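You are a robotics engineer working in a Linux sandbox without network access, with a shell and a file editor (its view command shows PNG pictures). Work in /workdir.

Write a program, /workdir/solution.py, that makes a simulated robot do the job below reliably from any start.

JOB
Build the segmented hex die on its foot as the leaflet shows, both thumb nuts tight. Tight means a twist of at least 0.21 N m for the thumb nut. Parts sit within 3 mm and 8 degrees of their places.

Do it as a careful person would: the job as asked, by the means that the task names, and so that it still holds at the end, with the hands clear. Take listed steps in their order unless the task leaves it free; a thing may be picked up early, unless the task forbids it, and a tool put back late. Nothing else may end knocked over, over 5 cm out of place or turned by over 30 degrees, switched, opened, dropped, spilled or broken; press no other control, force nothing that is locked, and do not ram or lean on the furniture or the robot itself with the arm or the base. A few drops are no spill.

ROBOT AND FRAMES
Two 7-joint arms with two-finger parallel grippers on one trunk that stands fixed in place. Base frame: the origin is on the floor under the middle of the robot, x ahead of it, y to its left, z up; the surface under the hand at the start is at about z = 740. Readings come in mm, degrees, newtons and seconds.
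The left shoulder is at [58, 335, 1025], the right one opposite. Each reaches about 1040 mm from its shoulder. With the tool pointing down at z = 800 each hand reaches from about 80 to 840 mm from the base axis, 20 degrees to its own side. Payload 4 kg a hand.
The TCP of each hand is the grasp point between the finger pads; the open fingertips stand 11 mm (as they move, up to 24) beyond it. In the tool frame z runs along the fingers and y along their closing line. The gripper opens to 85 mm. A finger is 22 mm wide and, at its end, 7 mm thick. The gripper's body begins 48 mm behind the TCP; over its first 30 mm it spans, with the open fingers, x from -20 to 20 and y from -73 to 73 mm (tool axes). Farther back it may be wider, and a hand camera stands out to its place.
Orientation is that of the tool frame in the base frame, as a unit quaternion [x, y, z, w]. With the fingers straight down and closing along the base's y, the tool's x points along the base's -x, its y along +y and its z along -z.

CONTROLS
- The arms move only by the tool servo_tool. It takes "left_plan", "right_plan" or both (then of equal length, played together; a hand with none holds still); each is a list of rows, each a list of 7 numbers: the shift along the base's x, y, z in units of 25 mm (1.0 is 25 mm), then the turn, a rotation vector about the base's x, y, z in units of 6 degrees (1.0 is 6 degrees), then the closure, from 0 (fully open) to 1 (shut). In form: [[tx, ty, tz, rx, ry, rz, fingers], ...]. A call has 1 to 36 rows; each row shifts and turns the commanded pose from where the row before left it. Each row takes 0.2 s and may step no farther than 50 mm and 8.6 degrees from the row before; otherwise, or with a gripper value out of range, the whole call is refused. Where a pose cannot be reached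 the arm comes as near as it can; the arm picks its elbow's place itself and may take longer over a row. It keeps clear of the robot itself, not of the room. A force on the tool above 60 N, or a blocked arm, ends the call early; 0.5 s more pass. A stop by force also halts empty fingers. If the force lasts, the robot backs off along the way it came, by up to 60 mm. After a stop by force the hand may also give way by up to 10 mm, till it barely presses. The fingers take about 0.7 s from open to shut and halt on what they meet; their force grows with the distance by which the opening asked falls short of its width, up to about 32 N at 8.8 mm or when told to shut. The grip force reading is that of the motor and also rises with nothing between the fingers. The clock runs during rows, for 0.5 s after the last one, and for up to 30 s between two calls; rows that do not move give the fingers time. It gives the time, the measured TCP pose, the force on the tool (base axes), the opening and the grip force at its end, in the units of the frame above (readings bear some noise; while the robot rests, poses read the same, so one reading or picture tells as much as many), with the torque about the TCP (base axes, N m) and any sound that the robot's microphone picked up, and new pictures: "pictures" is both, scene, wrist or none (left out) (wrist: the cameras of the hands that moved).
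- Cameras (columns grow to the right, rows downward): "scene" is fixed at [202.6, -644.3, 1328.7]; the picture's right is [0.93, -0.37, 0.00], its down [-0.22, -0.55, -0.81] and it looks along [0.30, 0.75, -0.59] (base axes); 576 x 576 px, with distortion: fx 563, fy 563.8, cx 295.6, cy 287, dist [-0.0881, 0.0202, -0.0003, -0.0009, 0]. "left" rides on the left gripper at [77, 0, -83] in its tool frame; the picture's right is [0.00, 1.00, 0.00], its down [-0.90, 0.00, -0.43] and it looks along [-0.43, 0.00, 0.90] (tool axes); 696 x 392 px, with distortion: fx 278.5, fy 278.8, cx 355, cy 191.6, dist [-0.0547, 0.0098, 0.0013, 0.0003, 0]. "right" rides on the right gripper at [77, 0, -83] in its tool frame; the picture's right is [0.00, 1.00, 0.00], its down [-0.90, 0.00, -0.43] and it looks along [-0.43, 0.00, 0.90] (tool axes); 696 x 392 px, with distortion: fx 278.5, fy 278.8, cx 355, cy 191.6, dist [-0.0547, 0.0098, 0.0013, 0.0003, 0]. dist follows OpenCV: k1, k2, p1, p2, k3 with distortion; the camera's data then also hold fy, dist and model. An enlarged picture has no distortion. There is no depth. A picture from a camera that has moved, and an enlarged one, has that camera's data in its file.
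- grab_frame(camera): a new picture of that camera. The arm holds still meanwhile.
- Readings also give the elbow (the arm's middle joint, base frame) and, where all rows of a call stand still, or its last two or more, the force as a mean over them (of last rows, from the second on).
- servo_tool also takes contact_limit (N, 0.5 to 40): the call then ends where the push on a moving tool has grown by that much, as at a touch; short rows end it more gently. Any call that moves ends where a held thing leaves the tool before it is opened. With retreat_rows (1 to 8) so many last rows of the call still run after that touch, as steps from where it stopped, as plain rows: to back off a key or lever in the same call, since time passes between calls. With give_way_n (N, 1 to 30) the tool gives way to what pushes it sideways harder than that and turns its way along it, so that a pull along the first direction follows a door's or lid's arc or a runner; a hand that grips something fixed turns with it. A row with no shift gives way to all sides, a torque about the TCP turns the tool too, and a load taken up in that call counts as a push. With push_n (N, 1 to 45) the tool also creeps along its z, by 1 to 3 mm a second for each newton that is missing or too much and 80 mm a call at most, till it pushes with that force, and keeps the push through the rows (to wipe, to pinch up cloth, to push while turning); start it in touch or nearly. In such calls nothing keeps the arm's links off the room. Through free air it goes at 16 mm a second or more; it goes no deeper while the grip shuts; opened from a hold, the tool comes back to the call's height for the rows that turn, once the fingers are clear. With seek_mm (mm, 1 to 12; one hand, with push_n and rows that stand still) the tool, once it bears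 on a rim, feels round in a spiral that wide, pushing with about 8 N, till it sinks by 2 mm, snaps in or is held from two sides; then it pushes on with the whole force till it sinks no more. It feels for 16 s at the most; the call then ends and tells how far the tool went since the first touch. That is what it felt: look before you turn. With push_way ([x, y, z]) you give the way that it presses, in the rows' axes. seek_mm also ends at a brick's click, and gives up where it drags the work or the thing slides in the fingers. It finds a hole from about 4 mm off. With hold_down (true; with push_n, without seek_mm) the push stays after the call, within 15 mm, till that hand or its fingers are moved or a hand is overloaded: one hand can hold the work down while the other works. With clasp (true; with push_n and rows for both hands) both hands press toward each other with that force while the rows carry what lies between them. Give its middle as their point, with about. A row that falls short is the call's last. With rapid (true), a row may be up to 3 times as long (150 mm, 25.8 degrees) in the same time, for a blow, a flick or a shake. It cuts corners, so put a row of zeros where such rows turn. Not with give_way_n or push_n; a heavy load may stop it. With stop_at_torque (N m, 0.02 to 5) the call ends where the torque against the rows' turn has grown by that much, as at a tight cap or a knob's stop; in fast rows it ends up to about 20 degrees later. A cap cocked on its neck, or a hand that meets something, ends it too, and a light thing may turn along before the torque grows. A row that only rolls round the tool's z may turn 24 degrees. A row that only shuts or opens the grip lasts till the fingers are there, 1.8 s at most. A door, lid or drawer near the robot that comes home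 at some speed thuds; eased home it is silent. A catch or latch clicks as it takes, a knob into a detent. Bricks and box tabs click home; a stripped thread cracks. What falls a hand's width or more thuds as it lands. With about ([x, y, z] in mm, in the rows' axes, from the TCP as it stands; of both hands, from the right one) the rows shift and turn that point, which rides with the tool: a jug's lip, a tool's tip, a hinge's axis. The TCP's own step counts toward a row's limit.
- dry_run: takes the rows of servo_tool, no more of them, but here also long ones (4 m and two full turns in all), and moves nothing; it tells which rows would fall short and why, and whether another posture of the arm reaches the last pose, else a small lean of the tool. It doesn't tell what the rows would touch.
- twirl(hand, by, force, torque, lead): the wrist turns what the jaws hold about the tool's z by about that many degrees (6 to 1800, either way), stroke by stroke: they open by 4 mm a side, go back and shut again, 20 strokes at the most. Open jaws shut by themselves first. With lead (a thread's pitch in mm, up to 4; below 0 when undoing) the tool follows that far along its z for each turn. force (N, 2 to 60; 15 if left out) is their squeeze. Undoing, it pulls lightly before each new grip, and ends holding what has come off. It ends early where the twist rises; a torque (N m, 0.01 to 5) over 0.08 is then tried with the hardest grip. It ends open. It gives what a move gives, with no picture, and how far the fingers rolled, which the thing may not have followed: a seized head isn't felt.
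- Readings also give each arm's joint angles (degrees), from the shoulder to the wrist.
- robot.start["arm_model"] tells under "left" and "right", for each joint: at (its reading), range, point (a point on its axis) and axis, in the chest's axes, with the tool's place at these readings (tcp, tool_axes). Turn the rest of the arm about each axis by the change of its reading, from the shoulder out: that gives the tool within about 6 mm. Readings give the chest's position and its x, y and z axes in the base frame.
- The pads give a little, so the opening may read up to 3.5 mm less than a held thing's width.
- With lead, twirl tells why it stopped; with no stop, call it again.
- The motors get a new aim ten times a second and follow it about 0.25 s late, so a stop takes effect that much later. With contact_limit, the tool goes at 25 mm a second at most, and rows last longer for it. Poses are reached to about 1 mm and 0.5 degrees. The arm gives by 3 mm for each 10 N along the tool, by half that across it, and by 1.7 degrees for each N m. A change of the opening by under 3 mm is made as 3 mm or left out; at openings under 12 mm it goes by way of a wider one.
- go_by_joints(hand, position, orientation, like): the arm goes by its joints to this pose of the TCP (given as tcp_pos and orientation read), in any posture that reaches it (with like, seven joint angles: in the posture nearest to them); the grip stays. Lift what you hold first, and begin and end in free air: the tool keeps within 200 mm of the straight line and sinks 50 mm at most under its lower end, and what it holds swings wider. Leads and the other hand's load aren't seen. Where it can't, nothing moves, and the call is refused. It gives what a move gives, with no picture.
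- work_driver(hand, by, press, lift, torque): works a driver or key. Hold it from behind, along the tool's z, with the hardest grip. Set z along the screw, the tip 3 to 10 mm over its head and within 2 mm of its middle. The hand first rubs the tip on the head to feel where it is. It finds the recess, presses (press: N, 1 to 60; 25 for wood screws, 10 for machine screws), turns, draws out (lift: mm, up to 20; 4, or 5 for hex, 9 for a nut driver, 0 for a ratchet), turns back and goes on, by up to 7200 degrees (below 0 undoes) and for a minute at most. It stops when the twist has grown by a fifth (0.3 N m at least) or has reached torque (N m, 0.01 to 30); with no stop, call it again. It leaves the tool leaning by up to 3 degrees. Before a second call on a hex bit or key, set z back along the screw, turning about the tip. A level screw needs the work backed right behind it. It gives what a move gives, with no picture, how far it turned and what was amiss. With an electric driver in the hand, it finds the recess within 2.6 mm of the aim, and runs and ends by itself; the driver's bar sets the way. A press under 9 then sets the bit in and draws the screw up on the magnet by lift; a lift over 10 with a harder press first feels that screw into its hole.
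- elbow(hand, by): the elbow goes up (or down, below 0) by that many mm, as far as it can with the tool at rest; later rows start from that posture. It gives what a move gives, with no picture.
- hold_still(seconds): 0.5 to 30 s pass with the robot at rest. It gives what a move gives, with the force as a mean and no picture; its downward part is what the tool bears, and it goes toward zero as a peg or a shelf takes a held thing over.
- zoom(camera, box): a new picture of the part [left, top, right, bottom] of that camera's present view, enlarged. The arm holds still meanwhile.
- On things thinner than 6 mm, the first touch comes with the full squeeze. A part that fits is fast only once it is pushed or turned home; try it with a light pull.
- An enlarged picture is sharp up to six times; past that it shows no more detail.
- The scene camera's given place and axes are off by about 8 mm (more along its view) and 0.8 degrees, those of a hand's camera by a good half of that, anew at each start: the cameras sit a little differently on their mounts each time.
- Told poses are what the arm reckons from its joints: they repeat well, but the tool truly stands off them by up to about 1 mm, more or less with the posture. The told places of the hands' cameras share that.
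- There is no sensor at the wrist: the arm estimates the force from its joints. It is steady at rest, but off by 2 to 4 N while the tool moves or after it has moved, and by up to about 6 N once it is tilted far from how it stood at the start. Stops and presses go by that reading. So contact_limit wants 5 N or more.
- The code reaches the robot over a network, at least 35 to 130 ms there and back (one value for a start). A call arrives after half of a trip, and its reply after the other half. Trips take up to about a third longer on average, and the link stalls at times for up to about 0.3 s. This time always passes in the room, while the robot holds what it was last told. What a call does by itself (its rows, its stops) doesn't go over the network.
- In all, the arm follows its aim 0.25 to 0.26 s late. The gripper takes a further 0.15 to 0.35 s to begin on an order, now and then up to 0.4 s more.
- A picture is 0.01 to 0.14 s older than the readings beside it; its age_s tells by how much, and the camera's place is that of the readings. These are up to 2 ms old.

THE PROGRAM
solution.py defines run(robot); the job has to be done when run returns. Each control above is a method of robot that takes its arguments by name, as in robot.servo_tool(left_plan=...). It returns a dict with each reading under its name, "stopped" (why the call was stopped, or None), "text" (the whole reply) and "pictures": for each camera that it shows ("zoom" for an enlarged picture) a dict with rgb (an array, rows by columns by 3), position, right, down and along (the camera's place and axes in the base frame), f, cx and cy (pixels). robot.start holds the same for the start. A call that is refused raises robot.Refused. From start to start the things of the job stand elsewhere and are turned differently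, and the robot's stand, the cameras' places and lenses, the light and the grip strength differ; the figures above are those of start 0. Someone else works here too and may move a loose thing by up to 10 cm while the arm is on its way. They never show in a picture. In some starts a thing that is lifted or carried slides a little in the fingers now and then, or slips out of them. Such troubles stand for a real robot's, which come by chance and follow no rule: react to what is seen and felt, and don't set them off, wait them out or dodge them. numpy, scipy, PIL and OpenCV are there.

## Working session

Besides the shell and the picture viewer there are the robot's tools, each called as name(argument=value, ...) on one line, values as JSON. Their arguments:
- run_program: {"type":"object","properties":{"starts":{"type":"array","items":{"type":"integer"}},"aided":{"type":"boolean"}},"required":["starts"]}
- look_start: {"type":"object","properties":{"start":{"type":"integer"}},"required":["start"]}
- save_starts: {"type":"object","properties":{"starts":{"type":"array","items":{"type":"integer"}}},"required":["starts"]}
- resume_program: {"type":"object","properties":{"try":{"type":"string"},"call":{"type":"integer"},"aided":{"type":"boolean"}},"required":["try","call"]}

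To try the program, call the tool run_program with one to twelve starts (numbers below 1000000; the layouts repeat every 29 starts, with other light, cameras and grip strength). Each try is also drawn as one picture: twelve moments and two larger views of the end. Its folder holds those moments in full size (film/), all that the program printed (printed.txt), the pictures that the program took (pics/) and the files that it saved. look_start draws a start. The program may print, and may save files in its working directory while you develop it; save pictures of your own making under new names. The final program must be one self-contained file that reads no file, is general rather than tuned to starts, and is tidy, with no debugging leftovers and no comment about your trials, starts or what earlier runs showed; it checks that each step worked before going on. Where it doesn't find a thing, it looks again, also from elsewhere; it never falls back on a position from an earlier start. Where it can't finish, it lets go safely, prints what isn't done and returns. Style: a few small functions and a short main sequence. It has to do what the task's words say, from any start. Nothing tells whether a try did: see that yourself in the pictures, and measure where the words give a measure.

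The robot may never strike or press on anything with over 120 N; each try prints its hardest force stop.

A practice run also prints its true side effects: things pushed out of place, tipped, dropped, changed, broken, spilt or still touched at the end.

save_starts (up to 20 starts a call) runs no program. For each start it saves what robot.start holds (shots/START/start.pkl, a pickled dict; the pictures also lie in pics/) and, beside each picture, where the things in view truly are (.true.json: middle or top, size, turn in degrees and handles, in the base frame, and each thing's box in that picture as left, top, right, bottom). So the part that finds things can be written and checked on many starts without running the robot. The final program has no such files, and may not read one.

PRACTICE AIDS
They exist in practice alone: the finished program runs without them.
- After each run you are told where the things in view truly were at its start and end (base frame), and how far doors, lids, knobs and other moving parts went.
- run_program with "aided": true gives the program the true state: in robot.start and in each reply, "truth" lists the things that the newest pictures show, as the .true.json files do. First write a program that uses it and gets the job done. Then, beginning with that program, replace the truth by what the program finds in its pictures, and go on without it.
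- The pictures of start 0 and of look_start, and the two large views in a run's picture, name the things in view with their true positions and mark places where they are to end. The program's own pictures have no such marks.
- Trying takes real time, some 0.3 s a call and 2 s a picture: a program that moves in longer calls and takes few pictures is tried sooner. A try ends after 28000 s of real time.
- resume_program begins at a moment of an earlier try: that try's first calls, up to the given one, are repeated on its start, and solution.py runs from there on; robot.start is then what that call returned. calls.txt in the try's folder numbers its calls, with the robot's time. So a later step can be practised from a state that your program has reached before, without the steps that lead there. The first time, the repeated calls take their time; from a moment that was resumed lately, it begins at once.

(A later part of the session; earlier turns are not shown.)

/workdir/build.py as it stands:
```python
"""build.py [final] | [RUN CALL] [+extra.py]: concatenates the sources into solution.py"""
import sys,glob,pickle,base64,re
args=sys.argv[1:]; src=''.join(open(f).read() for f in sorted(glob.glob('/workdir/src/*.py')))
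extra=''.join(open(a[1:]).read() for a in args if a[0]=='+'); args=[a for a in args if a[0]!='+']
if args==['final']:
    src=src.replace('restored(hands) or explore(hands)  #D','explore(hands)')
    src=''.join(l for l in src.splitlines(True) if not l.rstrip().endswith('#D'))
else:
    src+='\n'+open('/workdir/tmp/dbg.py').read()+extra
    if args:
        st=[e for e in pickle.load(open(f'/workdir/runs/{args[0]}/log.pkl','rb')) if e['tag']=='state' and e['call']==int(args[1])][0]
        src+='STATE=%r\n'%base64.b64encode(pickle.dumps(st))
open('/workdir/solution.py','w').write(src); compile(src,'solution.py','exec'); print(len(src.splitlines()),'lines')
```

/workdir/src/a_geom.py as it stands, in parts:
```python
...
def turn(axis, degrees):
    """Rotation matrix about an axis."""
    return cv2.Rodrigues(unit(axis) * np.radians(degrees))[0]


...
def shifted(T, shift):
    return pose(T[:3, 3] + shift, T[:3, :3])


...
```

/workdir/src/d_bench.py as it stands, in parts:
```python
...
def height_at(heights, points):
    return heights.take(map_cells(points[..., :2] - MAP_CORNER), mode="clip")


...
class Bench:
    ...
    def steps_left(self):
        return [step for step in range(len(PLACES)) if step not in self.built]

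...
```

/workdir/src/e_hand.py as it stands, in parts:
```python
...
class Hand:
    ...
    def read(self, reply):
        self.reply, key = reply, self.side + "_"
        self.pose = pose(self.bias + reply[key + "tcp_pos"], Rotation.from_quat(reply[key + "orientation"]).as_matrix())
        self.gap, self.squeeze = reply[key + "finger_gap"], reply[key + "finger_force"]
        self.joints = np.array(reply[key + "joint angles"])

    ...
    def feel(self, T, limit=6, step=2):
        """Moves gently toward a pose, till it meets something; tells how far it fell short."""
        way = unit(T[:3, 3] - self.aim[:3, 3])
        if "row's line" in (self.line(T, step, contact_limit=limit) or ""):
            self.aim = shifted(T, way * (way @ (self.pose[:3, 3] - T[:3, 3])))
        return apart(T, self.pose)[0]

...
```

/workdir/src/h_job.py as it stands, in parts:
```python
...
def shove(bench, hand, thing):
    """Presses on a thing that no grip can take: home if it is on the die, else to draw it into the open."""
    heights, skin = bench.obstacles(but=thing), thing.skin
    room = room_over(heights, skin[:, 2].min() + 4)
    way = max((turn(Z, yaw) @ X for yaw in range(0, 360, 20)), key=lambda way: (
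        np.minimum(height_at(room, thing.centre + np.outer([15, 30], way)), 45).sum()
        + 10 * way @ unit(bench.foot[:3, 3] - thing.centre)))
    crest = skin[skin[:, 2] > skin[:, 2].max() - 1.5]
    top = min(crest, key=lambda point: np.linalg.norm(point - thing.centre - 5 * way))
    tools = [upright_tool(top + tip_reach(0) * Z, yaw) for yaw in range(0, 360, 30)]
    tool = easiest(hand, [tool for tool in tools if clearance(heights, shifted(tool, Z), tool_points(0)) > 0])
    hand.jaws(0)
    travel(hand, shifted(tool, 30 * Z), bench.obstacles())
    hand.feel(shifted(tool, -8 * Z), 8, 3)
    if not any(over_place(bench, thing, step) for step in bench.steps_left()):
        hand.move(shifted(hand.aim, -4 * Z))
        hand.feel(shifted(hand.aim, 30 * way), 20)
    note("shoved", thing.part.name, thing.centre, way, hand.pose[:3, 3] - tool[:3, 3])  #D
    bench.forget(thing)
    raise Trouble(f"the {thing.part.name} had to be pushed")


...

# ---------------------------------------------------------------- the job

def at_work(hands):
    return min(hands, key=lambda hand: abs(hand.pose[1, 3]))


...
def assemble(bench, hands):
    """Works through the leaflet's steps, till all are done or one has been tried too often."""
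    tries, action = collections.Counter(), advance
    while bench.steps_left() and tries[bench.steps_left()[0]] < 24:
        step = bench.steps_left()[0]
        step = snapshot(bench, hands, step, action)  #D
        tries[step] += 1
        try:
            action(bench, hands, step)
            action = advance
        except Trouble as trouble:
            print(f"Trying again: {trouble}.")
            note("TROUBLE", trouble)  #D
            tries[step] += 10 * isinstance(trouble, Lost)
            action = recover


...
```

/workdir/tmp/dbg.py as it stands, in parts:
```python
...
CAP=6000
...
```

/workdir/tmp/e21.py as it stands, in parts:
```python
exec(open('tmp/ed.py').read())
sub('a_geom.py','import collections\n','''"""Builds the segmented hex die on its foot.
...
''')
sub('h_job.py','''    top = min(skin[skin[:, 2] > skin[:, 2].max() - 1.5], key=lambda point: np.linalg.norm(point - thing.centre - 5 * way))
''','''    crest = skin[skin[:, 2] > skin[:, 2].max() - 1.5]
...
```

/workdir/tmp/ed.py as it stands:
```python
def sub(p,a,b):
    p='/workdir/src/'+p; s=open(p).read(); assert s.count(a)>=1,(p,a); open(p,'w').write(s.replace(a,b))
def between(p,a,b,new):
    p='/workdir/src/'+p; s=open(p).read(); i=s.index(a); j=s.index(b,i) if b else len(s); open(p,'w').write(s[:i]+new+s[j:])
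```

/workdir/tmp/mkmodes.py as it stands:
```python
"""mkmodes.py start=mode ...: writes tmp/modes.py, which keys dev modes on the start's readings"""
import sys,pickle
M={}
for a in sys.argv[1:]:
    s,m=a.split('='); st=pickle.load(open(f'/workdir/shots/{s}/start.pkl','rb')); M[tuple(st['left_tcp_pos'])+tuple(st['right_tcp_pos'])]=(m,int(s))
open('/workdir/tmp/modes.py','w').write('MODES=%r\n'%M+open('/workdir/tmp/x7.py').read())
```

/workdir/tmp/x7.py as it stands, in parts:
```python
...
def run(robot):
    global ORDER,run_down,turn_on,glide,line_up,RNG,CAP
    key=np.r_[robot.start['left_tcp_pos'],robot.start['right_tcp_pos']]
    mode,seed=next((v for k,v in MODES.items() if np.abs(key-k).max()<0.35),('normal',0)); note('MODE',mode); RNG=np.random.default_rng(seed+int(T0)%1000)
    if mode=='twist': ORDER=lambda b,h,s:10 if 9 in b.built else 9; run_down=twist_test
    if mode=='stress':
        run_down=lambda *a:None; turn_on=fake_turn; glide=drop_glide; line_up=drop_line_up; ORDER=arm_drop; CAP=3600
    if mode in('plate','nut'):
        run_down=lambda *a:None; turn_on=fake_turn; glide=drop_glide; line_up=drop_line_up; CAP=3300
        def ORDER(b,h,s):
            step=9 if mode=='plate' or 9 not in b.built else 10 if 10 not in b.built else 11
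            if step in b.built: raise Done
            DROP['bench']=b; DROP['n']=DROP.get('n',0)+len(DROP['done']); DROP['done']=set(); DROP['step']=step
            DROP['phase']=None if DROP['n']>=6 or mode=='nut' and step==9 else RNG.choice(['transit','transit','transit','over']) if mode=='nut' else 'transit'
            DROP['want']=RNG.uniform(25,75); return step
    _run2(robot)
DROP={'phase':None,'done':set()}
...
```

```bash
cd /workdir && cat > tmp/e22.py <<'EOF'
exec(open('tmp/ed.py').read())
sub('h_job.py','tries[bench.steps_left()[0]] < 24','tries[bench.steps_left()[0]] < MOST_TRIES')
sub('h_job.py','tries[step] += 10 * isinstance(trouble, Lost)','tries[step] += MOST_TRIES // 3 * isinstance(trouble, Lost)')
sub('h_job.py','''# ---------------------------------------------------------------- the job
''','''# ---------------------------------------------------------------- the job

MOST_TRIES = 42

''')
sub('h_job.py','''    way = max((turn(Z, yaw) @ X for yaw in range(0, 360, 20)), key=lambda way: (
        np.minimum(height_at(room, thing.centre + np.outer([15, 30], way)), 45).sum()
''','''    stretch = 20 + thing.part.shape.radius / 2
    way = max((turn(Z, yaw) @ X for yaw in range(0, 360, 20)), key=lambda way: (
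        np.minimum(height_at(room, thing.centre + np.outer([stretch / 2, stretch], way)), 1.5 * stretch).sum()
''')
sub('h_job.py','hand.feel(shifted(hand.aim, 30 * way), 20)','hand.feel(shifted(hand.aim, stretch * way), 20)')
EOF
python tmp/e22.py; awk -F'[][]' '($2>=310 && $2<=420)' runs/021_start42/notes.txt | grep -v -e "SITS NOT . segment 0.[0-3]" -e " foot " -e "] sits" | cut -c1-250 | head -40; grep -B3 -A12 "shoved" runs/021_start17/notes.txt | cut -c1-200; grep -c stroke runs/021_start{31,35,36,38,39,40,42}/notes.txt; grep -h gripped runs/021_start{31,35,36,38,39,40,42}/notes.txt | awk '{print int($NF+0.5)}' | uniq -c | awk '{printf "%s ", $2}'
```

```text
[312] gripped 13.40 13.60 [-0.31 -0.26 -0.57] 0.00 27.00
[314] load 0.74 [ 0.09 -0.11  0.28] [ 0.39 -0.18  0.21] (80.67 68.49 68.51 48.25)
[316] TROUBLE the segment has left the fingers
[316] == step 5 recover clock 704.70 real 1657 cpu 125
[326] around [454.86 -40.15 760.78] ((nut 0.61 [333 -21 760] 0) (ent 0.65 [519  -2 760] 90) (ing 0.60 [380  95 765] 0))
[330] around [516.95  -7.2  760.78] ((ent 0.61 [519  -2 760] 90) (bar 0.47 [668 -34 750] 90) (ate 0.61 [543 161 765] 0) (her 0.76 [452 133 756] 0))
[330] == step 5 advance clock 743.90 real 1754 cpu 142
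[334] close segment 0.64 [519.17  -2.64 760.25] [-0.5   0.87  0.  ] (right 13.23 ([-0. -0. -1.] [-0.5   0.87  0.  ]) True)
[337] last look (61.45 0.63) [-0.01  0.01  0.  ]
[341] gripped 16.30 17.90 [-0.38 -0.21  0.9 ] 20.00 26.60
[343] load 0.63 [ 0.78  1.03 -0.42] [ 2.91  0.04 -3.42] (67.46 58.59 60.87 46.70)
[345] load 0.69 [-0.08 -0.02  0.04] [ 0.56  0.25 -0.31] (78.61 46.09 64.50 65.80)
[346] landed [0.03 0.4  0.83] [562.82  -0.05 769.78] 69.90 [-0. -0. -1.]
[348] == step 5 advance clock 779.40 real 1840 cpu 145
[354] close segment 0.61 [562.85  -0.4  769.78] [-0. -0. -1.] (right 0.75 () False)
[357] last look (61.42 0.60) [-0.1   0.48  0.01]
[360] gripped 13.40 13.60 [-0.09 -0.08 -0.47] 0.00 26.40
[362] load 0.72 [-0.18  0.04  0.42] [-0.33 -0.29 -0.15] (76.52 66.65 66.57 66.46)
[364] load 0.71 [ 0.53 -0.1  -1.  ] [ 0.3  -0.16  0.55] (75.18 -7.19 -7.04 32.37)
[368] lowered segment [-0.   0.6 12.3] tips 28.73
[371] dropped in 0.00
[377] == step 6 advance clock 833.30 real 1970 cpu 146
[382] close stress ring 0.62 [379.43  94.78 764.78] [-0.  0. -1.] (left 0.36 () False)
[385] last look (389.20 0.71) [-0.17 -0.06  0.18]
[388] gripped 58.90 59.00 [-0.1   0.02 -0.53] 0.00 26.40
[390] load 0.72 [ 0.01 -0.08 -0.52] [0.01 0.01 0.17] (408.00 11.58 354.83 -1.09)
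[392] load 0.62 [-0.03  0.01  0.02] [ 0.01 -0.04  0.1 ] (321.57 5.39 33.34 281.22)
[394] lowered stress ring [0.47 0.03 0.42] tips 9.35
[401] == step 7 advance clock 880.70 real 2091 cpu 148
[406] close hex bar 0.72 [ 408.7  -279.35  781.78] [ 0.  0. -1.] (right 0.68 () False)
[409] last look (101.59 0.69) [0.27 0.45 0.14]
[412] gripped 19.80 20.00 [-0.67  0.6  -0.62] 0.00 27.30
[414] load 0.66 [ 1.01  0.01 -0.75] [-0.4  -0.45  0.19] (90.46 78.67 78.72 22.27)
[416] load 0.69 [ 0.34  0.04 -0.18] [-0.01  0.31 -0.34] (96.87 57.55 83.39 40.20)
[418] lowered hex bar [0.12 0.11 0.92] tips 37.37
[327] around [ 684.37 -145.91  761.08] ((bar 0.72 [ 588 -240  782] 0) (ent 0.66 [ 603 -109  770] 0) (bar 0.47 [ 703 -105  745] 90) (her 0.44 [ 726 -124  763] 90))
[346] survey ((ing 0.61 [515 109 765]) (her 0.67 [372 -92 755]) (nut 0.55 [ 355 -134  748]) (bar 0.66 [ 587 -240  782]) (ent 0.63 [ 603 -109  770]) (ent 0.66 [ 354 -327  747]) (ent 0.62 [537  13 770])
[351] close thumb nut 0.61 [ 354.62 -133.88  748.08] [-0. -0.  1.] None
[356] shoved thumb nut [ 354.62 -133.88  748.08] [-0.94 -0.34  0.  ] [-26.42  -8.31   1.3 ]
[356] TROUBLE the thumb nut had to be pushed
[356] == step 0 recover clock 818.40 real 1828 cpu 176
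[362] around [ 324.65 -144.17  761.08] ((her 0.68 [372 -92 755] 30) (nut 0.69 [ 338 -139  748] 180))
[362] == step 0 advance clock 828.80 real 1852 cpu 179
[366] close thumb nut 0.58 [ 338.11 -138.96  748.08] [-0. -0.  1.] (right 15.64 ([-1.  0.  0.] [ 0. -0.  1.]) False)
[369] last look (104.91 0.60) [-0.39  0.52  0.1 ]
[372] gripped 28.10 27.40 [-0.27  0.04 -0.36] 30.00 25.10
[374] load 0.64 [ 0.41 -0.16 -0.69] [ 0.2  -0.58 -0.32] (117.56 102.40 102.27 102.01)
[376] load 0.61 [-0.29 -0.02  0.4 ] [-0.18  0.42  0.17] (106.29 91.34 91.09 91.33)
[377] landed [ 0.6  -0.14  0.77] [ 470.01 -359.95  766.22] 60.58 [-1.  0.  0.]
[379] == step 0 advance clock 861.10 real 1930 cpu 182
[385] close thumb nut 0.61 [ 474.1  -359.43  765.77] [ 1.    0.01 -0.  ] (right 13.07 ([-0. -0. -1.] [-1.  0. -0.]) False)
runs/021_start31/notes.txt:31
runs/021_start35/notes.txt:34
runs/021_start36/notes.txt:26
runs/021_start38/notes.txt:35
runs/021_start39/notes.txt:35
runs/021_start40/notes.txt:30
runs/021_start42/notes.txt:32
32 31 32 24 23 41 42 41 42 41 42 26 25 26 25 26 25 24 25 26 25 31 30 31 30 31 30 31 27 26 27 
```

```bash
cd /workdir && python - <<'EOF'
s=open('tmp/x7.py').read()
s=s.replace("    if mode in('plate','nut'):","""    if mode in('early','late'):
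        run_down=lambda *a:None; turn_on=fake_turn; glide=drop_glide; line_up=drop_line_up; CAP=4200; N=collections.Counter()
        def ORDER(b,h,s):
            if mode=='early' and s>5: raise Done
            N.update(DROP['done']); DROP['done']=set(); DROP['bench']=b; DROP['step']=s
            most=(3 if s in(3,4,5) else 0) if mode=='early' else {6:2,7:2,8:2,9:1,10:1,11:1}.get(s,0)
            DROP['phase']=None if N[s]>=most else RNG.choice(['transit','transit','over']); DROP['want']=RNG.uniform(5,50); return s
    if mode in('plate','nut'):""")
open('tmp/x7.py','w').write(s)
EOF
python tmp/mkmodes.py 29=late 30=late 32=late 33=late 34=early 37=early 41=early && head -1 tmp/modes.py | cut -c1-500 && python build.py +tmp/modes.py
```

```text
MODES={(467.5, 277.0, 1058.9, 374.6, -39.4, 1070.5): ('late', 29), (433.3, 154.4, 1054.8, 502.3, -207.4, 1010.7): ('late', 30), (491.7, 231.7, 1042.6, 478.1, -258.2, 1012.8): ('late', 32), (479.2, 255.7, 1015.6, 443.2, -120.6, 1076.6): ('late', 33), (514.5, 176.0, 1013.8, 467.0, -277.3, 1016.9): ('early', 34), (506.6, 197.6, 1050.5, 466.9, -278.4, 1020.8): ('early', 37), (484.8, 246.2, 1016.9, 519.8, -157.0, 1029.9): ('early', 41)}
1906 lines
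```

run_program(starts=[14,15,16,18,19,29,30,32,33,34,37,41], aided=true)

```text
start 14: the program ran to its end; ended at 1423 s after 484 calls; force stops 0; side effects: none; picture: runs/023_start14/film.png
truly, at the start (base frame, mm): carbide segment middle [441.0, 255.0, 770.0], turned 41.0 degrees; carbide segment middle [429.0, -53.0, 770.0], turned -158.0 degrees; carbide segment middle [477.0, -110.0, 770.0], turned -132.0 degrees; carbide segment middle [237.0, 132.0, 748.0], turned 96.0 degrees; carbide segment middle [507.0, 112.0, 770.0], turned -140.0 degrees; carbide segment middle [481.0, -152.0, 770.0], turned -7.0 degrees; stress ring middle [284.0, 55.0, 765.0], turned -125.0 degrees; hexagon setting bar middle [511.0, 48.0, 782.0], turned -63.0 degrees; face washer middle [264.0, 295.0, 752.0], turned 64.0 degrees; clamp plate middle [493.0, 260.0, 764.0], turned -90.0 degrees; thumb nut middle [359.0, 338.0, 760.0], turned -1.0 degrees; thumb nut middle [401.0, 360.0, 750.0], turned 85.0 degrees; die foot middle [405.0, 60.0, 794.0], turned -90.0 degrees; hex die board middle [405.0, 60.0, 750.0], turned -90.0 degrees; hex die leaflet middle [677.0, -56.0, 873.0], turned -88.0 degrees
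truly, at the end (base frame, mm): carbide segment middle [420.0, 69.0, 786.0], turned 31.0 degrees; carbide segment middle [390.0, 69.0, 786.0], turned 149.0 degrees; carbide segment middle [390.0, 51.0, 786.0], turned -150.0 degrees; carbide segment middle [405.0, 43.0, 786.0], turned -90.0 degrees; carbide segment middle [405.0, 77.0, 786.0], turned 92.0 degrees; stress ring middle [405.0, 60.0, 789.0], turned -142.0 degrees; hexagon setting bar middle [405.0, 60.0, 806.0], turned -30.0 degrees; face washer middle [225.0, 366.0, 744.0], turned 42.0 degrees; clamp plate middle [493.0, 260.0, 764.0], turned -90.0 degrees; thumb nut middle [359.0, 338.0, 760.0], turned -1.0 degrees; thumb nut middle [401.0, 360.0, 750.0], turned 84.0 degrees; cloth middle [526.0, -620.0, 761.0], its own corners [[436.0, -705.0, 750.0], [436.0, -599.0, 747.0], [604.0, -615.0, 741.0], [538.0, -723.0, 746.0]], 23% lying open
Trying again: the segment has turned in the fingers.
Trying again: the washer is no longer where it was.
Trying again: no washer is to be seen.
Trying again: no washer is to be seen.
Trying again: no washer is to be seen.
Not done: washer, clamp plate, thumb nut, thumb nut.
end real 3448 cpu 286 calls 484 mem 337

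start 15: the program ran to its end; ended at 1327 s after 605 calls; force stops 0; side effects: none; picture: runs/023_start15/film.png
truly, at the start (base frame, mm): carbide segment middle [470.0, -419.0, 770.0], turned -90.0 degrees; carbide segment middle [312.0, -401.0, 770.0], turned -1.0 degrees; carbide segment middle [420.0, -453.0, 747.0], turned 178.0 degrees; carbide segment middle [295.0, -179.0, 770.0], turned 138.0 degrees; carbide segment middle [420.0, -252.0, 770.0], turned 172.0 degrees; carbide segment middle [246.0, -239.0, 747.0], turned 99.0 degrees; stress ring middle [299.0, 7.0, 765.0], turned 10.0 degrees; hexagon setting bar middle [567.0, -292.0, 750.0], turned -104.0 degrees; face washer middle [280.0, -89.0, 756.0], turned -9.0 degrees; clamp plate middle [493.0, 60.0, 764.0], turned -90.0 degrees; thumb nut middle [497.0, -212.0, 760.0], turned 88.0 degrees; thumb nut middle [412.0, -1.0, 760.0], turned -15.0 degrees; hex die leaflet middle [716.0, -109.0, 873.0], turned -87.0 degrees; die foot middle [405.0, -140.0, 794.0], turned -90.0 degrees; hex die board middle [405.0, -140.0, 750.0], turned -90.0 degrees
truly, at the end (base frame, mm): carbide segment middle [405.0, -157.0, 786.0], turned -90.0 degrees; carbide segment middle [419.0, -149.0, 786.0], turned -31.0 degrees; carbide segment middle [405.0, -123.0, 786.0], turned 90.0 degrees; carbide segment middle [390.0, -131.0, 786.0], turned 150.0 degrees; carbide segment middle [420.0, -131.0, 786.0], turned 30.0 degrees; stress ring middle [405.0, -140.0, 789.0], turned 22.0 degrees; hexagon setting bar middle [404.0, -140.0, 806.0], turned 90.0 degrees; face washer middle [405.0, -140.0, 808.0], turned -37.0 degrees; clamp plate middle [405.0, -140.0, 818.0], turned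 -90.0 degrees; thumb nut middle [405.0, -90.0, 830.0], turned 73.0 degrees; thumb nut middle [404.0, -190.0, 830.0], turned -59.0 degrees; cloth middle [526.0, -820.0, 761.0], its own corners [[436.0, -905.0, 750.0], [436.0, -799.0, 747.0], [604.0, -815.0, 741.0], [538.0, -923.0, 746.0]], 23% lying open
The die is built and both thumb nuts are tight.
end real 3803 cpu 110 calls 605 mem 312

start 16: the program ran to its end; ended at 1299 s after 588 calls; force stops 0; side effects: none; picture: runs/023_start16/film.png
truly, at the start (base frame, mm): carbide segment middle [425.0, -168.0, 770.0], turned 69.0 degrees; carbide segment middle [283.0, -231.0, 770.0], turned -146.0 degrees; carbide segment middle [506.0, -290.0, 770.0], turned 79.0 degrees; carbide segment middle [254.0, -74.0, 747.0], turned -90.0 degrees; carbide segment middle [473.0, -118.0, 770.0], turned 152.0 degrees; carbide segment middle [359.0, -307.0, 770.0], turned 47.0 degrees; stress ring middle [300.0, 6.0, 765.0], turned 1.0 degrees; hexagon setting bar middle [429.0, -323.0, 782.0], turned 70.0 degrees; face washer middle [283.0, 113.0, 756.0], turned 146.0 degrees; clamp plate middle [493.0, 160.0, 764.0], turned -90.0 degrees; thumb nut middle [525.0, -51.0, 760.0], turned -110.0 degrees; thumb nut middle [386.0, 62.0, 760.0], turned 28.0 degrees; hex die leaflet middle [674.0, -3.0, 873.0], turned -91.0 degrees; die foot middle [405.0, -40.0, 794.0], turned -90.0 degrees; hex die board middle [405.0, -40.0, 750.0], turned -90.0 degrees
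truly, at the end (base frame, mm): carbide segment middle [420.0, -31.0, 786.0], turned 29.0 degrees; carbide segment middle [420.0, -48.0, 786.0], turned -30.0 degrees; carbide segment middle [390.0, -30.0, 786.0], turned 150.0 degrees; carbide segment middle [405.0, -57.0, 786.0], turned -90.0 degrees; stress ring middle [405.0, -39.0, 789.0], turned 13.0 degrees; hexagon setting bar middle [405.0, -39.0, 806.0], turned 90.0 degrees; face washer middle [405.0, -40.0, 808.0], turned 122.0 degrees; clamp plate middle [405.0, -39.0, 818.0], turned -90.0 degrees; thumb nut middle [405.0, 10.0, 830.0], turned -136.0 degrees; thumb nut middle [404.0, -90.0, 830.0], turned 1.0 degrees; cloth middle [526.0, -720.0, 761.0], its own corners [[436.0, -805.0, 750.0], [436.0, -699.0, 747.0], [604.0, -714.0, 741.0], [538.0, -823.0, 746.0]], 23% lying open
The die is built and both thumb nuts are tight.
end real 3841 cpu 99 calls 588 mem 311

start 18: the program ran to its end; ended at 1279 s after 576 calls; force stops 0; side effects: none; picture: runs/023_start18/film.png
truly, at the start (base frame, mm): carbide segment middle [616.0, -179.0, 770.0], turned -14.0 degrees; carbide segment middle [534.0, -153.0, 770.0], turned 93.0 degrees; carbide segment middle [467.0, 153.0, 770.0], turned 110.0 degrees; carbide segment middle [394.0, 24.0, 770.0], turned 115.0 degrees; carbide segment middle [623.0, -125.0, 770.0], turned 74.0 degrees; carbide segment middle [345.0, -174.0, 748.0], turned 83.0 degrees; stress ring middle [379.0, 135.0, 765.0], turned 139.0 degrees; hexagon setting bar middle [531.0, -68.0, 782.0], turned -152.0 degrees; face washer middle [377.0, 288.0, 756.0], turned -132.0 degrees; clamp plate middle [593.0, 260.0, 764.0], turned -90.0 degrees; thumb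 nut middle [591.0, 164.0, 760.0], turned 80.0 degrees; thumb nut middle [484.0, 314.0, 760.0], turned -18.0 degrees; die foot middle [505.0, 60.0, 794.0], turned -90.0 degrees; hex die board middle [505.0, 60.0, 750.0], turned -90.0 degrees; hex die leaflet middle [803.0, 30.0, 873.0], turned -94.0 degrees
truly, at the end (base frame, mm): carbide segment middle [520.0, 69.0, 786.0], turned 29.0 degrees; carbide segment middle [505.0, 78.0, 786.0], turned 90.0 degrees; carbide segment middle [490.0, 69.0, 786.0], turned 149.0 degrees; carbide segment middle [520.0, 52.0, 786.0], turned -31.0 degrees; carbide segment middle [505.0, 43.0, 786.0], turned -90.0 degrees; carbide segment middle [490.0, 52.0, 786.0], turned -151.0 degrees; stress ring middle [505.0, 60.0, 789.0], turned 154.0 degrees; hexagon setting bar middle [505.0, 60.0, 806.0], turned -151.0 degrees; face washer middle [505.0, 60.0, 808.0], turned -144.0 degrees; clamp plate middle [506.0, 60.0, 818.0], turned -90.0 degrees; thumb nut middle [505.0, 110.0, 830.0], turned 51.0 degrees; thumb nut middle [505.0, 10.0, 830.0], turned -61.0 degrees; cloth middle [626.0, -620.0, 761.0], its own corners [[536.0, -705.0, 750.0], [536.0, -599.0, 747.0], [704.0, -614.0, 741.0], [638.0, -723.0, 746.0]], 23% lying open
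The die is built and both thumb nuts are tight.
end real 3985 cpu 102 calls 576 mem 312

start 19: the program ran to its end; ended at 1231 s after 564 calls; force stops 0; side effects: none; picture: runs/023_start19/film.png
truly, at the start (base frame, mm): carbide segment middle [520.0, 202.0, 770.0], turned 159.0 degrees; carbide segment middle [577.0, -180.0, 770.0], turned 125.0 degrees; carbide segment middle [363.0, -229.0, 758.0], turned 45.0 degrees; carbide segment middle [342.0, -284.0, 747.0], turned -90.0 degrees; carbide segment middle [536.0, -155.0, 770.0], turned 73.0 degrees; carbide segment middle [440.0, -61.0, 770.0], turned 7.0 degrees; stress ring middle [609.0, -91.0, 765.0], turned -75.0 degrees; hexagon setting bar middle [536.0, -218.0, 782.0], turned -83.0 degrees; face washer middle [413.0, 54.0, 756.0], turned 37.0 degrees; clamp plate middle [593.0, 210.0, 764.0], turned -90.0 degrees; thumb nut middle [381.0, -64.0, 760.0], turned -174.0 degrees; thumb nut middle [620.0, 91.0, 760.0], turned 136.0 degrees; die foot middle [505.0, 10.0, 794.0], turned -90.0 degrees; hex die board middle [505.0, 10.0, 750.0], turned -90.0 degrees; hex die leaflet middle [793.0, 111.0, 873.0], turned -83.0 degrees
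truly, at the end (base frame, mm): carbide segment middle [490.0, 19.0, 786.0], turned 149.0 degrees; carbide segment middle [505.0, -7.0, 786.0], turned -91.0 degrees; carbide segment middle [505.0, 27.0, 786.0], turned 89.0 degrees; carbide segment middle [520.0, 19.0, 786.0], turned 29.0 degrees; carbide segment middle [520.0, 1.0, 786.0], turned -31.0 degrees; stress ring middle [505.0, 10.0, 789.0], turned -63.0 degrees; hexagon setting bar middle [505.0, 9.0, 806.0], turned -91.0 degrees; face washer middle [505.0, 10.0, 808.0], turned 21.0 degrees; clamp plate middle [505.0, 10.0, 818.0], turned -91.0 degrees; thumb nut middle [504.0, -40.0, 830.0], turned 142.0 degrees; thumb nut middle [506.0, 60.0, 830.0], turned 101.0 degrees; cloth middle [626.0, -670.0, 761.0], its own corners [[536.0, -755.0, 750.0], [536.0, -649.0, 747.0], [704.0, -665.0, 741.0], [638.0, -773.0, 746.0]], 23% lying open
The die is built and both thumb nuts are tight.
end real 3848 cpu 99 calls 564 mem 312

start 29: the program ran to its end; ended at 1442 s after 658 calls; force stops 0; side effects: none; picture: runs/023_start29/film.png
truly, at the start (base frame, mm): carbide segment middle [522.0, -196.0, 770.0], turned 18.0 degrees; carbide segment middle [586.0, -105.0, 770.0], turned -34.0 degrees; carbide segment middle [574.0, -26.0, 770.0], turned -117.0 degrees; carbide segment middle [439.0, 34.0, 770.0], turned -95.0 degrees; carbide segment middle [398.0, -241.0, 758.0], turned -60.0 degrees; carbide segment middle [572.0, -258.0, 747.0], turned 2.0 degrees; stress ring middle [506.0, 358.0, 763.0], turned 152.0 degrees; hexagon setting bar middle [573.0, 158.0, 782.0], turned -147.0 degrees; face washer middle [407.0, 349.0, 756.0], turned 4.0 degrees; clamp plate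 middle [593.0, 260.0, 764.0], turned -90.0 degrees; thumb nut middle [431.0, -51.0, 760.0], turned 53.0 degrees; thumb nut middle [624.0, 30.0, 760.0], turned 46.0 degrees; die foot middle [505.0, 60.0, 794.0], turned -90.0 degrees; hex die board middle [505.0, 60.0, 750.0], turned -90.0 degrees
truly, at the end (base frame, mm): carbide segment middle [520.0, 51.0, 786.0], turned -30.0 degrees; carbide segment middle [505.0, 42.0, 786.0], turned -90.0 degrees; carbide segment middle [520.0, 68.0, 786.0], turned 30.0 degrees; carbide segment middle [490.0, 68.0, 786.0], turned 150.0 degrees; carbide segment middle [490.0, 51.0, 786.0], turned -150.0 degrees; stress ring middle [506.0, 60.0, 789.0], turned 121.0 degrees; hexagon setting bar middle [505.0, 60.0, 806.0], turned -30.0 degrees; face washer middle [504.0, 60.0, 808.0], turned -2.0 degrees; clamp plate middle [505.0, 60.0, 818.0], turned -90.0 degrees; thumb nut middle [505.0, 10.0, 838.0], turned 114.0 degrees; thumb nut middle [505.0, 110.0, 838.0], turned 38.0 degrees; cloth middle [626.0, -620.0, 761.0], its own corners [[536.0, -705.0, 750.0], [536.0, -599.0, 747.0], [704.0, -615.0, 741.0], [638.0, -723.0, 746.0]], 23% lying open
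Trying again: forced drop of stress ring.
Trying again: forced drop of hex bar.
Trying again: forced drop of hex bar.
Trying again: forced drop of washer.
Trying again: forced drop of washer.
Trying again: forced drop of clamp plate.
Trying again: the clamp plate had to be pushed.
Trying again: the clamp plate had to be pushed.
Trying again: forced drop of thumb nut.
Trying again: (faked nut).
Trying again: forced drop of thumb nut.
Trying again: (faked nut).
The die is built and both thumb nuts are tight.
end real 3836 cpu 405 calls 658 mem 311

start 30: the program ran to its end; ended at 1646 s after 700 calls; force stops 0; side effects: none; picture: runs/023_start30/film.png
truly, at the start (base frame, mm): carbide segment middle [250.0, -302.0, 747.0], turned -72.0 degrees; carbide segment middle [335.0, 102.0, 770.0], turned 162.0 degrees; carbide segment middle [296.0, -17.0, 770.0], turned 83.0 degrees; carbide segment middle [566.0, -41.0, 747.0], turned -54.0 degrees; carbide segment middle [283.0, -210.0, 770.0], turned -90.0 degrees; carbide segment middle [513.0, -247.0, 770.0], turned 48.0 degrees; stress ring middle [409.0, 238.0, 765.0], turned -176.0 degrees; hexagon setting bar middle [319.0, 47.0, 782.0], turned 69.0 degrees; face washer middle [301.0, -107.0, 756.0], turned 97.0 degrees; clamp plate middle [493.0, 160.0, 764.0], turned -90.0 degrees; thumb nut middle [265.0, 96.0, 750.0], turned 62.0 degrees; thumb nut middle [513.0, 5.0, 760.0], turned 151.0 degrees; hex die leaflet middle [684.0, -70.0, 873.0], turned -86.0 degrees; die foot middle [405.0, -40.0, 794.0], turned -90.0 degrees; hex die board middle [405.0, -40.0, 750.0], turned -90.0 degrees
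truly, at the end (base frame, mm): carbide segment middle [420.0, -49.0, 786.0], turned -29.0 degrees; carbide segment middle [420.0, -32.0, 786.0], turned 31.0 degrees; carbide segment middle [406.0, -22.0, 786.0], turned 88.0 degrees; carbide segment middle [406.0, -57.0, 786.0], turned -89.0 degrees; carbide segment middle [390.0, -31.0, 786.0], turned 150.0 degrees; stress ring middle [405.0, -40.0, 789.0], turned -28.0 degrees; hexagon setting bar middle [405.0, -40.0, 806.0], turned 92.0 degrees; face washer middle [405.0, -40.0, 808.0], turned 83.0 degrees; clamp plate middle [405.0, -39.0, 818.0], turned -90.0 degrees; thumb nut middle [405.0, 10.0, 838.0], turned -12.0 degrees; thumb nut middle [367.0, 200.0, 766.0], turned -60.0 degrees; die foot middle [405.0, -40.0, 794.0], turned -90.0 degrees; hex die board middle [405.0, -40.0, 750.0], turned -90.0 degrees; cloth middle [526.0, -720.0, 761.0], its own corners [[436.0, -805.0, 750.0], [436.0, -699.0, 747.0], [604.0, -714.0, 741.0], [538.0, -823.0, 746.0]], 23% lying open; hex die leaflet middle [684.0, -70.0, 873.0], turned -86.0 degrees
Trying again: the segment has left the fingers.
Trying again: the segment has turned in the fingers.
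Trying again: forced drop of stress ring.
Trying again: forced drop of stress ring.
Trying again: forced drop of hex bar.
Trying again: forced drop of washer.
Trying again: forced drop of clamp plate.
Trying again: the clamp plate had to be pushed.
Trying again: the clamp plate had to be pushed.
Trying again: forced drop of thumb nut.
Trying again: (faked nut).
Trying again: forced drop of thumb nut.
end real 4293 cpu 528 calls 700 mem 314

start 32: the program ran to its end; ended at 1599 s after 728 calls; force stops 0; side effects: none; picture: runs/023_start32/film.png
truly, at the start (base frame, mm): carbide segment middle [287.0, -6.0, 770.0], turned -114.0 degrees; carbide segment middle [547.0, -198.0, 758.0], turned -168.0 degrees; carbide segment middle [291.0, -179.0, 770.0], turned 64.0 degrees; carbide segment middle [389.0, -228.0, 770.0], turned 145.0 degrees; carbide segment middle [525.0, -56.0, 770.0], turned 124.0 degrees; carbide segment middle [499.0, -136.0, 770.0], turned 70.0 degrees; stress ring middle [381.0, 69.0, 765.0], turned -88.0 degrees; hexagon setting bar middle [474.0, -82.0, 782.0], turned 144.0 degrees; face washer middle [428.0, 142.0, 756.0], turned 8.0 degrees; clamp plate middle [493.0, 160.0, 764.0], turned -90.0 degrees; thumb nut middle [544.0, 17.0, 752.0], turned -125.0 degrees; thumb nut middle [488.0, 24.0, 760.0], turned -179.0 degrees; hex die leaflet middle [711.0, -103.0, 873.0], turned -94.0 degrees; die foot middle [405.0, -40.0, 794.0], turned -90.0 degrees; hex die board middle [405.0, -40.0, 750.0], turned -90.0 degrees
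truly, at the end (base frame, mm): carbide segment middle [390.0, -49.0, 786.0], turned -150.0 degrees; carbide segment middle [391.0, -31.0, 786.0], turned 150.0 degrees; carbide segment middle [420.0, -48.0, 786.0], turned -30.0 degrees; stress ring middle [405.0, -40.0, 789.0], turned -90.0 degrees; hexagon setting bar middle [405.0, -40.0, 806.0], turned -149.0 degrees; face washer middle [405.0, -40.0, 808.0], turned 171.0 degrees; clamp plate middle [405.0, -40.0, 818.0], turned 90.0 degrees; thumb nut middle [405.0, 10.0, 838.0], turned 111.0 degrees; thumb nut middle [405.0, -90.0, 838.0], turned 174.0 degrees; die foot middle [405.0, -40.0, 794.0], turned -90.0 degrees; hex die board middle [405.0, -40.0, 750.0], turned -90.0 degrees; hex die leaflet middle [711.0, -103.0, 873.0], turned -94.0 degrees
Trying again: forced drop of stress ring.
Trying again: forced drop of hex bar.
Trying again: forced drop of hex bar.
Trying again: forced drop of washer.
Trying again: forced drop of washer.
Trying again: forced drop of clamp plate.
Trying again: the clamp plate had to be pushed.
Trying again: the clamp plate had to be pushed.
Trying again: forced drop of thumb nut.
Trying again: (faked nut).
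Trying again: the thumb nut has left the fingers.
Trying again: forced drop of thumb nut.
Trying again: the thumb nut has left the fingers.
end real 4254 cpu 501 calls 728 mem 313

start 33: the program ran to its end; ended at 1482 s after 648 calls; force stops 0; side effects: hexdie nut1 on the floor; picture: runs/023_start33/film.png
truly, at the start (base frame, mm): carbide segment middle [565.0, 109.0, 770.0], turned 80.0 degrees; carbide segment middle [475.0, -50.0, 770.0], turned -98.0 degrees; carbide segment middle [539.0, -127.0, 770.0], turned 69.0 degrees; carbide segment middle [484.0, -262.0, 748.0], turned -160.0 degrees; carbide segment middle [460.0, -86.0, 770.0], turned 101.0 degrees; carbide segment middle [541.0, 22.0, 770.0], turned -94.0 degrees; stress ring middle [338.0, 111.0, 765.0], turned 115.0 degrees; hexagon setting bar middle [551.0, -43.0, 782.0], turned 98.0 degrees; face washer middle [427.0, 331.0, 756.0], turned 132.0 degrees; clamp plate middle [543.0, 260.0, 764.0], turned -90.0 degrees; thumb nut middle [329.0, 1.0, 760.0], turned -150.0 degrees; thumb nut middle [309.0, 269.0, 754.0], turned 88.0 degrees; die foot middle [455.0, 60.0, 794.0], turned -90.0 degrees; hex die board middle [455.0, 60.0, 750.0], turned -90.0 degrees; hex die leaflet middle [757.0, 8.0, 873.0], turned -97.0 degrees
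truly, at the end (base frame, mm): carbide segment middle [440.0, 69.0, 786.0], turned 149.0 degrees; carbide segment middle [470.0, 68.0, 786.0], turned 30.0 degrees; carbide segment middle [455.0, 77.0, 786.0], turned 90.0 degrees; carbide segment middle [454.0, 43.0, 786.0], turned -94.0 degrees; carbide segment middle [470.0, 51.0, 786.0], turned -30.0 degrees; stress ring middle [456.0, 60.0, 789.0], turned -157.0 degrees; hexagon setting bar middle [455.0, 60.0, 806.0], turned 90.0 degrees; face washer middle [456.0, 59.0, 808.0], turned 148.0 degrees; clamp plate middle [456.0, 60.0, 818.0], turned -90.0 degrees; thumb nut middle [134.0, 363.0, 8.0], turned 0.0 degrees; thumb nut middle [364.0, 300.0, 766.0], turned 90.0 degrees; die foot middle [455.0, 60.0, 794.0], turned -90.0 degrees; hex die board middle [455.0, 60.0, 750.0], turned -90.0 degrees; cloth middle [576.0, -620.0, 761.0], its own corners [[486.0, -705.0, 750.0], [486.0, -599.0, 747.0], [654.0, -615.0, 741.0], [588.0, -723.0, 746.0]], 23% lying open
Trying again: the segment has turned in the fingers.
Trying again: forced drop of stress ring.
Trying again: forced drop of stress ring.
Trying again: forced drop of hex bar.
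Trying again: forced drop of hex bar.
Trying again: forced drop of washer.
Trying again: forced drop of washer.
Trying again: forced drop of clamp plate.
Trying again: the clamp plate had to be pushed.
Trying again: forced drop of thumb nut.
end real 4223 cpu 351 calls 648 mem 321

start 34: the program ran to its end; ended at 1376 s after 572 calls; force stops 0; side effects: none; picture: runs/023_start34/film.png
truly, at the start (base frame, mm): carbide segment middle [466.0, -75.0, 770.0], turned 142.0 degrees; carbide segment middle [584.0, -365.0, 770.0], turned -23.0 degrees; carbide segment middle [646.0, -293.0, 770.0], turned 152.0 degrees; carbide segment middle [464.0, -221.0, 770.0], turned -49.0 degrees; carbide segment middle [616.0, -406.0, 747.0], turned -5.0 degrees; carbide segment middle [563.0, -211.0, 770.0], turned 72.0 degrees; stress ring middle [411.0, 110.0, 761.0], turned -130.0 degrees; hexagon setting bar middle [389.0, -257.0, 750.0], turned -93.0 degrees; face washer middle [496.0, 186.0, 756.0], turned -3.0 degrees; clamp plate middle [643.0, 110.0, 764.0], turned -90.0 degrees; thumb nut middle [694.0, -256.0, 752.0], turned 94.0 degrees; thumb nut middle [661.0, -46.0, 760.0], turned -57.0 degrees; die foot middle [555.0, -90.0, 794.0], turned -90.0 degrees; hex die board middle [555.0, -90.0, 750.0], turned -90.0 degrees
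truly, at the end (base frame, mm): carbide segment middle [555.0, -107.0, 786.0], turned -90.0 degrees; carbide segment middle [541.0, -99.0, 786.0], turned -150.0 degrees; carbide segment middle [570.0, -98.0, 786.0], turned -30.0 degrees; carbide segment middle [540.0, -81.0, 786.0], turned 151.0 degrees; carbide segment middle [554.0, -73.0, 786.0], turned 91.0 degrees; carbide segment middle [570.0, -81.0, 786.0], turned 32.0 degrees; stress ring middle [410.0, 110.0, 761.0], turned -130.0 degrees; hexagon setting bar middle [389.0, -257.0, 750.0], turned -93.0 degrees; face washer middle [496.0, 186.0, 756.0], turned -3.0 degrees; clamp plate middle [643.0, 110.0, 764.0], turned -90.0 degrees; thumb nut middle [694.0, -256.0, 752.0], turned 94.0 degrees; thumb nut middle [661.0, -46.0, 760.0], turned -57.0 degrees; die foot middle [555.0, -90.0, 794.0], turned -90.0 degrees; hex die board middle [555.0, -90.0, 750.0], turned -90.0 degrees; hex die leaflet middle [854.0, -96.0, 873.0], turned -98.0 degrees
Trying again: forced drop of segment.
Trying again: forced drop of segment.
Trying again: forced drop of segment.
Trying again: forced drop of segment.
Trying again: forced drop of segment.
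Trying again: forced drop of segment.
Trying again: the segment is no longer where it was.
Trying again: forced drop of segment.
Trying again: forced drop of segment.
Trying again: forced drop of segment.
end real 3460 cpu 317 calls 572 mem 313

start 37: the program ran to its end; ended at 1416 s after 616 calls; force stops 0; side effects: none; picture: runs/023_start37/film.png
truly, at the start (base frame, mm): carbide segment middle [536.0, -39.0, 770.0], turned 159.0 degrees; carbide segment middle [533.0, -131.0, 770.0], turned 14.0 degrees; carbide segment middle [616.0, -148.0, 748.0], turned -115.0 degrees; carbide segment middle [609.0, -244.0, 747.0], turned 89.0 degrees; carbide segment middle [330.0, -131.0, 770.0], turned -8.0 degrees; carbide segment middle [502.0, -183.0, 770.0], turned -21.0 degrees; stress ring middle [339.0, 17.0, 765.0], turned 83.0 degrees; hexagon setting bar middle [544.0, -191.0, 782.0], turned 163.0 degrees; face washer middle [419.0, 74.0, 756.0], turned -28.0 degrees; clamp plate middle [543.0, 110.0, 764.0], turned -90.0 degrees; thumb nut middle [356.0, 216.0, 754.0], turned -1.0 degrees; thumb nut middle [291.0, 79.0, 748.0], turned -82.0 degrees; die foot middle [455.0, -90.0, 794.0], turned -90.0 degrees; hex die board middle [455.0, -90.0, 750.0], turned -90.0 degrees; hex die leaflet middle [733.0, -171.0, 873.0], turned -91.0 degrees
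truly, at the end (base frame, mm): carbide segment middle [455.0, -107.0, 786.0], turned -89.0 degrees; carbide segment middle [470.0, -81.0, 786.0], turned 30.0 degrees; carbide segment middle [455.0, -73.0, 786.0], turned 90.0 degrees; carbide segment middle [441.0, -98.0, 786.0], turned -150.0 degrees; carbide segment middle [440.0, -81.0, 786.0], turned 150.0 degrees; carbide segment middle [470.0, -99.0, 786.0], turned -29.0 degrees; stress ring middle [339.0, 17.0, 765.0], turned 83.0 degrees; hexagon setting bar middle [541.0, -191.0, 762.0], turned -145.0 degrees; face washer middle [419.0, 74.0, 756.0], turned -28.0 degrees; clamp plate middle [543.0, 110.0, 764.0], turned -90.0 degrees; thumb nut middle [356.0, 216.0, 754.0], turned -1.0 degrees; thumb nut middle [291.0, 79.0, 748.0], turned -82.0 degrees; die foot middle [455.0, -90.0, 794.0], turned -90.0 degrees; hex die board middle [455.0, -90.0, 750.0], turned -90.0 degrees; hex die leaflet middle [733.0, -171.0, 873.0], turned -91.0 degrees
Trying again: the segment has left the fingers.
Trying again: the segment has left the fingers.
Trying again: the segment has left the fingers.
Trying again: the segment has left the fingers.
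Trying again: forced drop of segment.
Trying again: forced drop of segment.
Trying again: forced drop of segment.
Trying again: the segment is no longer where it was.
Trying again: forced drop of segment.
Trying again: forced drop of segment.
Trying again: the segment had to be pushed.
Trying again: forced drop of segment.
end real 3792 cpu 338 calls 616 mem 315

start 41: the program ran to its end; ended at 1572 s after 654 calls; force stops 0; side effects: none; picture: runs/023_start41/film.png
truly, at the start (base frame, mm): carbide segment middle [596.0, -91.0, 758.0], turned -145.0 degrees; carbide segment middle [541.0, 20.0, 770.0], turned 113.0 degrees; carbide segment middle [302.0, -197.0, 747.0], turned 91.0 degrees; carbide segment middle [295.0, -6.0, 748.0], turned -82.0 degrees; carbide segment middle [515.0, -297.0, 770.0], turned -147.0 degrees; carbide segment middle [394.0, -291.0, 770.0], turned 124.0 degrees; stress ring middle [404.0, 141.0, 765.0], turned 33.0 degrees; hexagon setting bar middle [483.0, -367.0, 750.0], turned 83.0 degrees; face washer middle [374.0, -108.0, 756.0], turned -94.0 degrees; clamp plate middle [543.0, 160.0, 764.0], turned -90.0 degrees; thumb nut middle [311.0, 199.0, 751.0], turned -64.0 degrees; thumb nut middle [535.0, -36.0, 760.0], turned 46.0 degrees; die foot middle [455.0, -40.0, 794.0], turned -90.0 degrees; hex die board middle [455.0, -40.0, 750.0], turned -90.0 degrees; hex die leaflet middle [742.0, 55.0, 873.0], turned -85.0 degrees
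truly, at the end (base frame, mm): carbide segment middle [470.0, -49.0, 786.0], turned -30.0 degrees; carbide segment middle [470.0, -32.0, 786.0], turned 30.0 degrees; carbide segment middle [440.0, -48.0, 786.0], turned -151.0 degrees; carbide segment middle [455.0, -23.0, 786.0], turned 90.0 degrees; carbide segment middle [455.0, -57.0, 786.0], turned -90.0 degrees; carbide segment middle [440.0, -31.0, 786.0], turned 149.0 degrees; stress ring middle [404.0, 141.0, 765.0], turned 33.0 degrees; hexagon setting bar middle [483.0, -367.0, 750.0], turned 83.0 degrees; face washer middle [373.0, -110.0, 756.0], turned -93.0 degrees; clamp plate middle [543.0, 160.0, 764.0], turned -90.0 degrees; thumb nut middle [311.0, 199.0, 751.0], turned -64.0 degrees; thumb nut middle [535.0, -36.0, 760.0], turned 46.0 degrees; die foot middle [455.0, -40.0, 794.0], turned -90.0 degrees; hex die board middle [455.0, -40.0, 750.0], turned -90.0 degrees; hex die leaflet middle [742.0, 55.0, 873.0], turned -85.0 degrees
Trying again: forced drop of segment.
Trying again: the segment has left the fingers.
Trying again: the segment is no longer where it was.
Trying again: forced drop of segment.
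Trying again: forced drop of segment.
Trying again: forced drop of segment.
Trying again: forced drop of segment.
Trying again: the segment has left the fingers.
Trying again: forced drop of segment.
Trying again: forced drop of segment.
Trying again: forced drop of segment.
end real 3961 cpu 380 calls 654 mem 334
```

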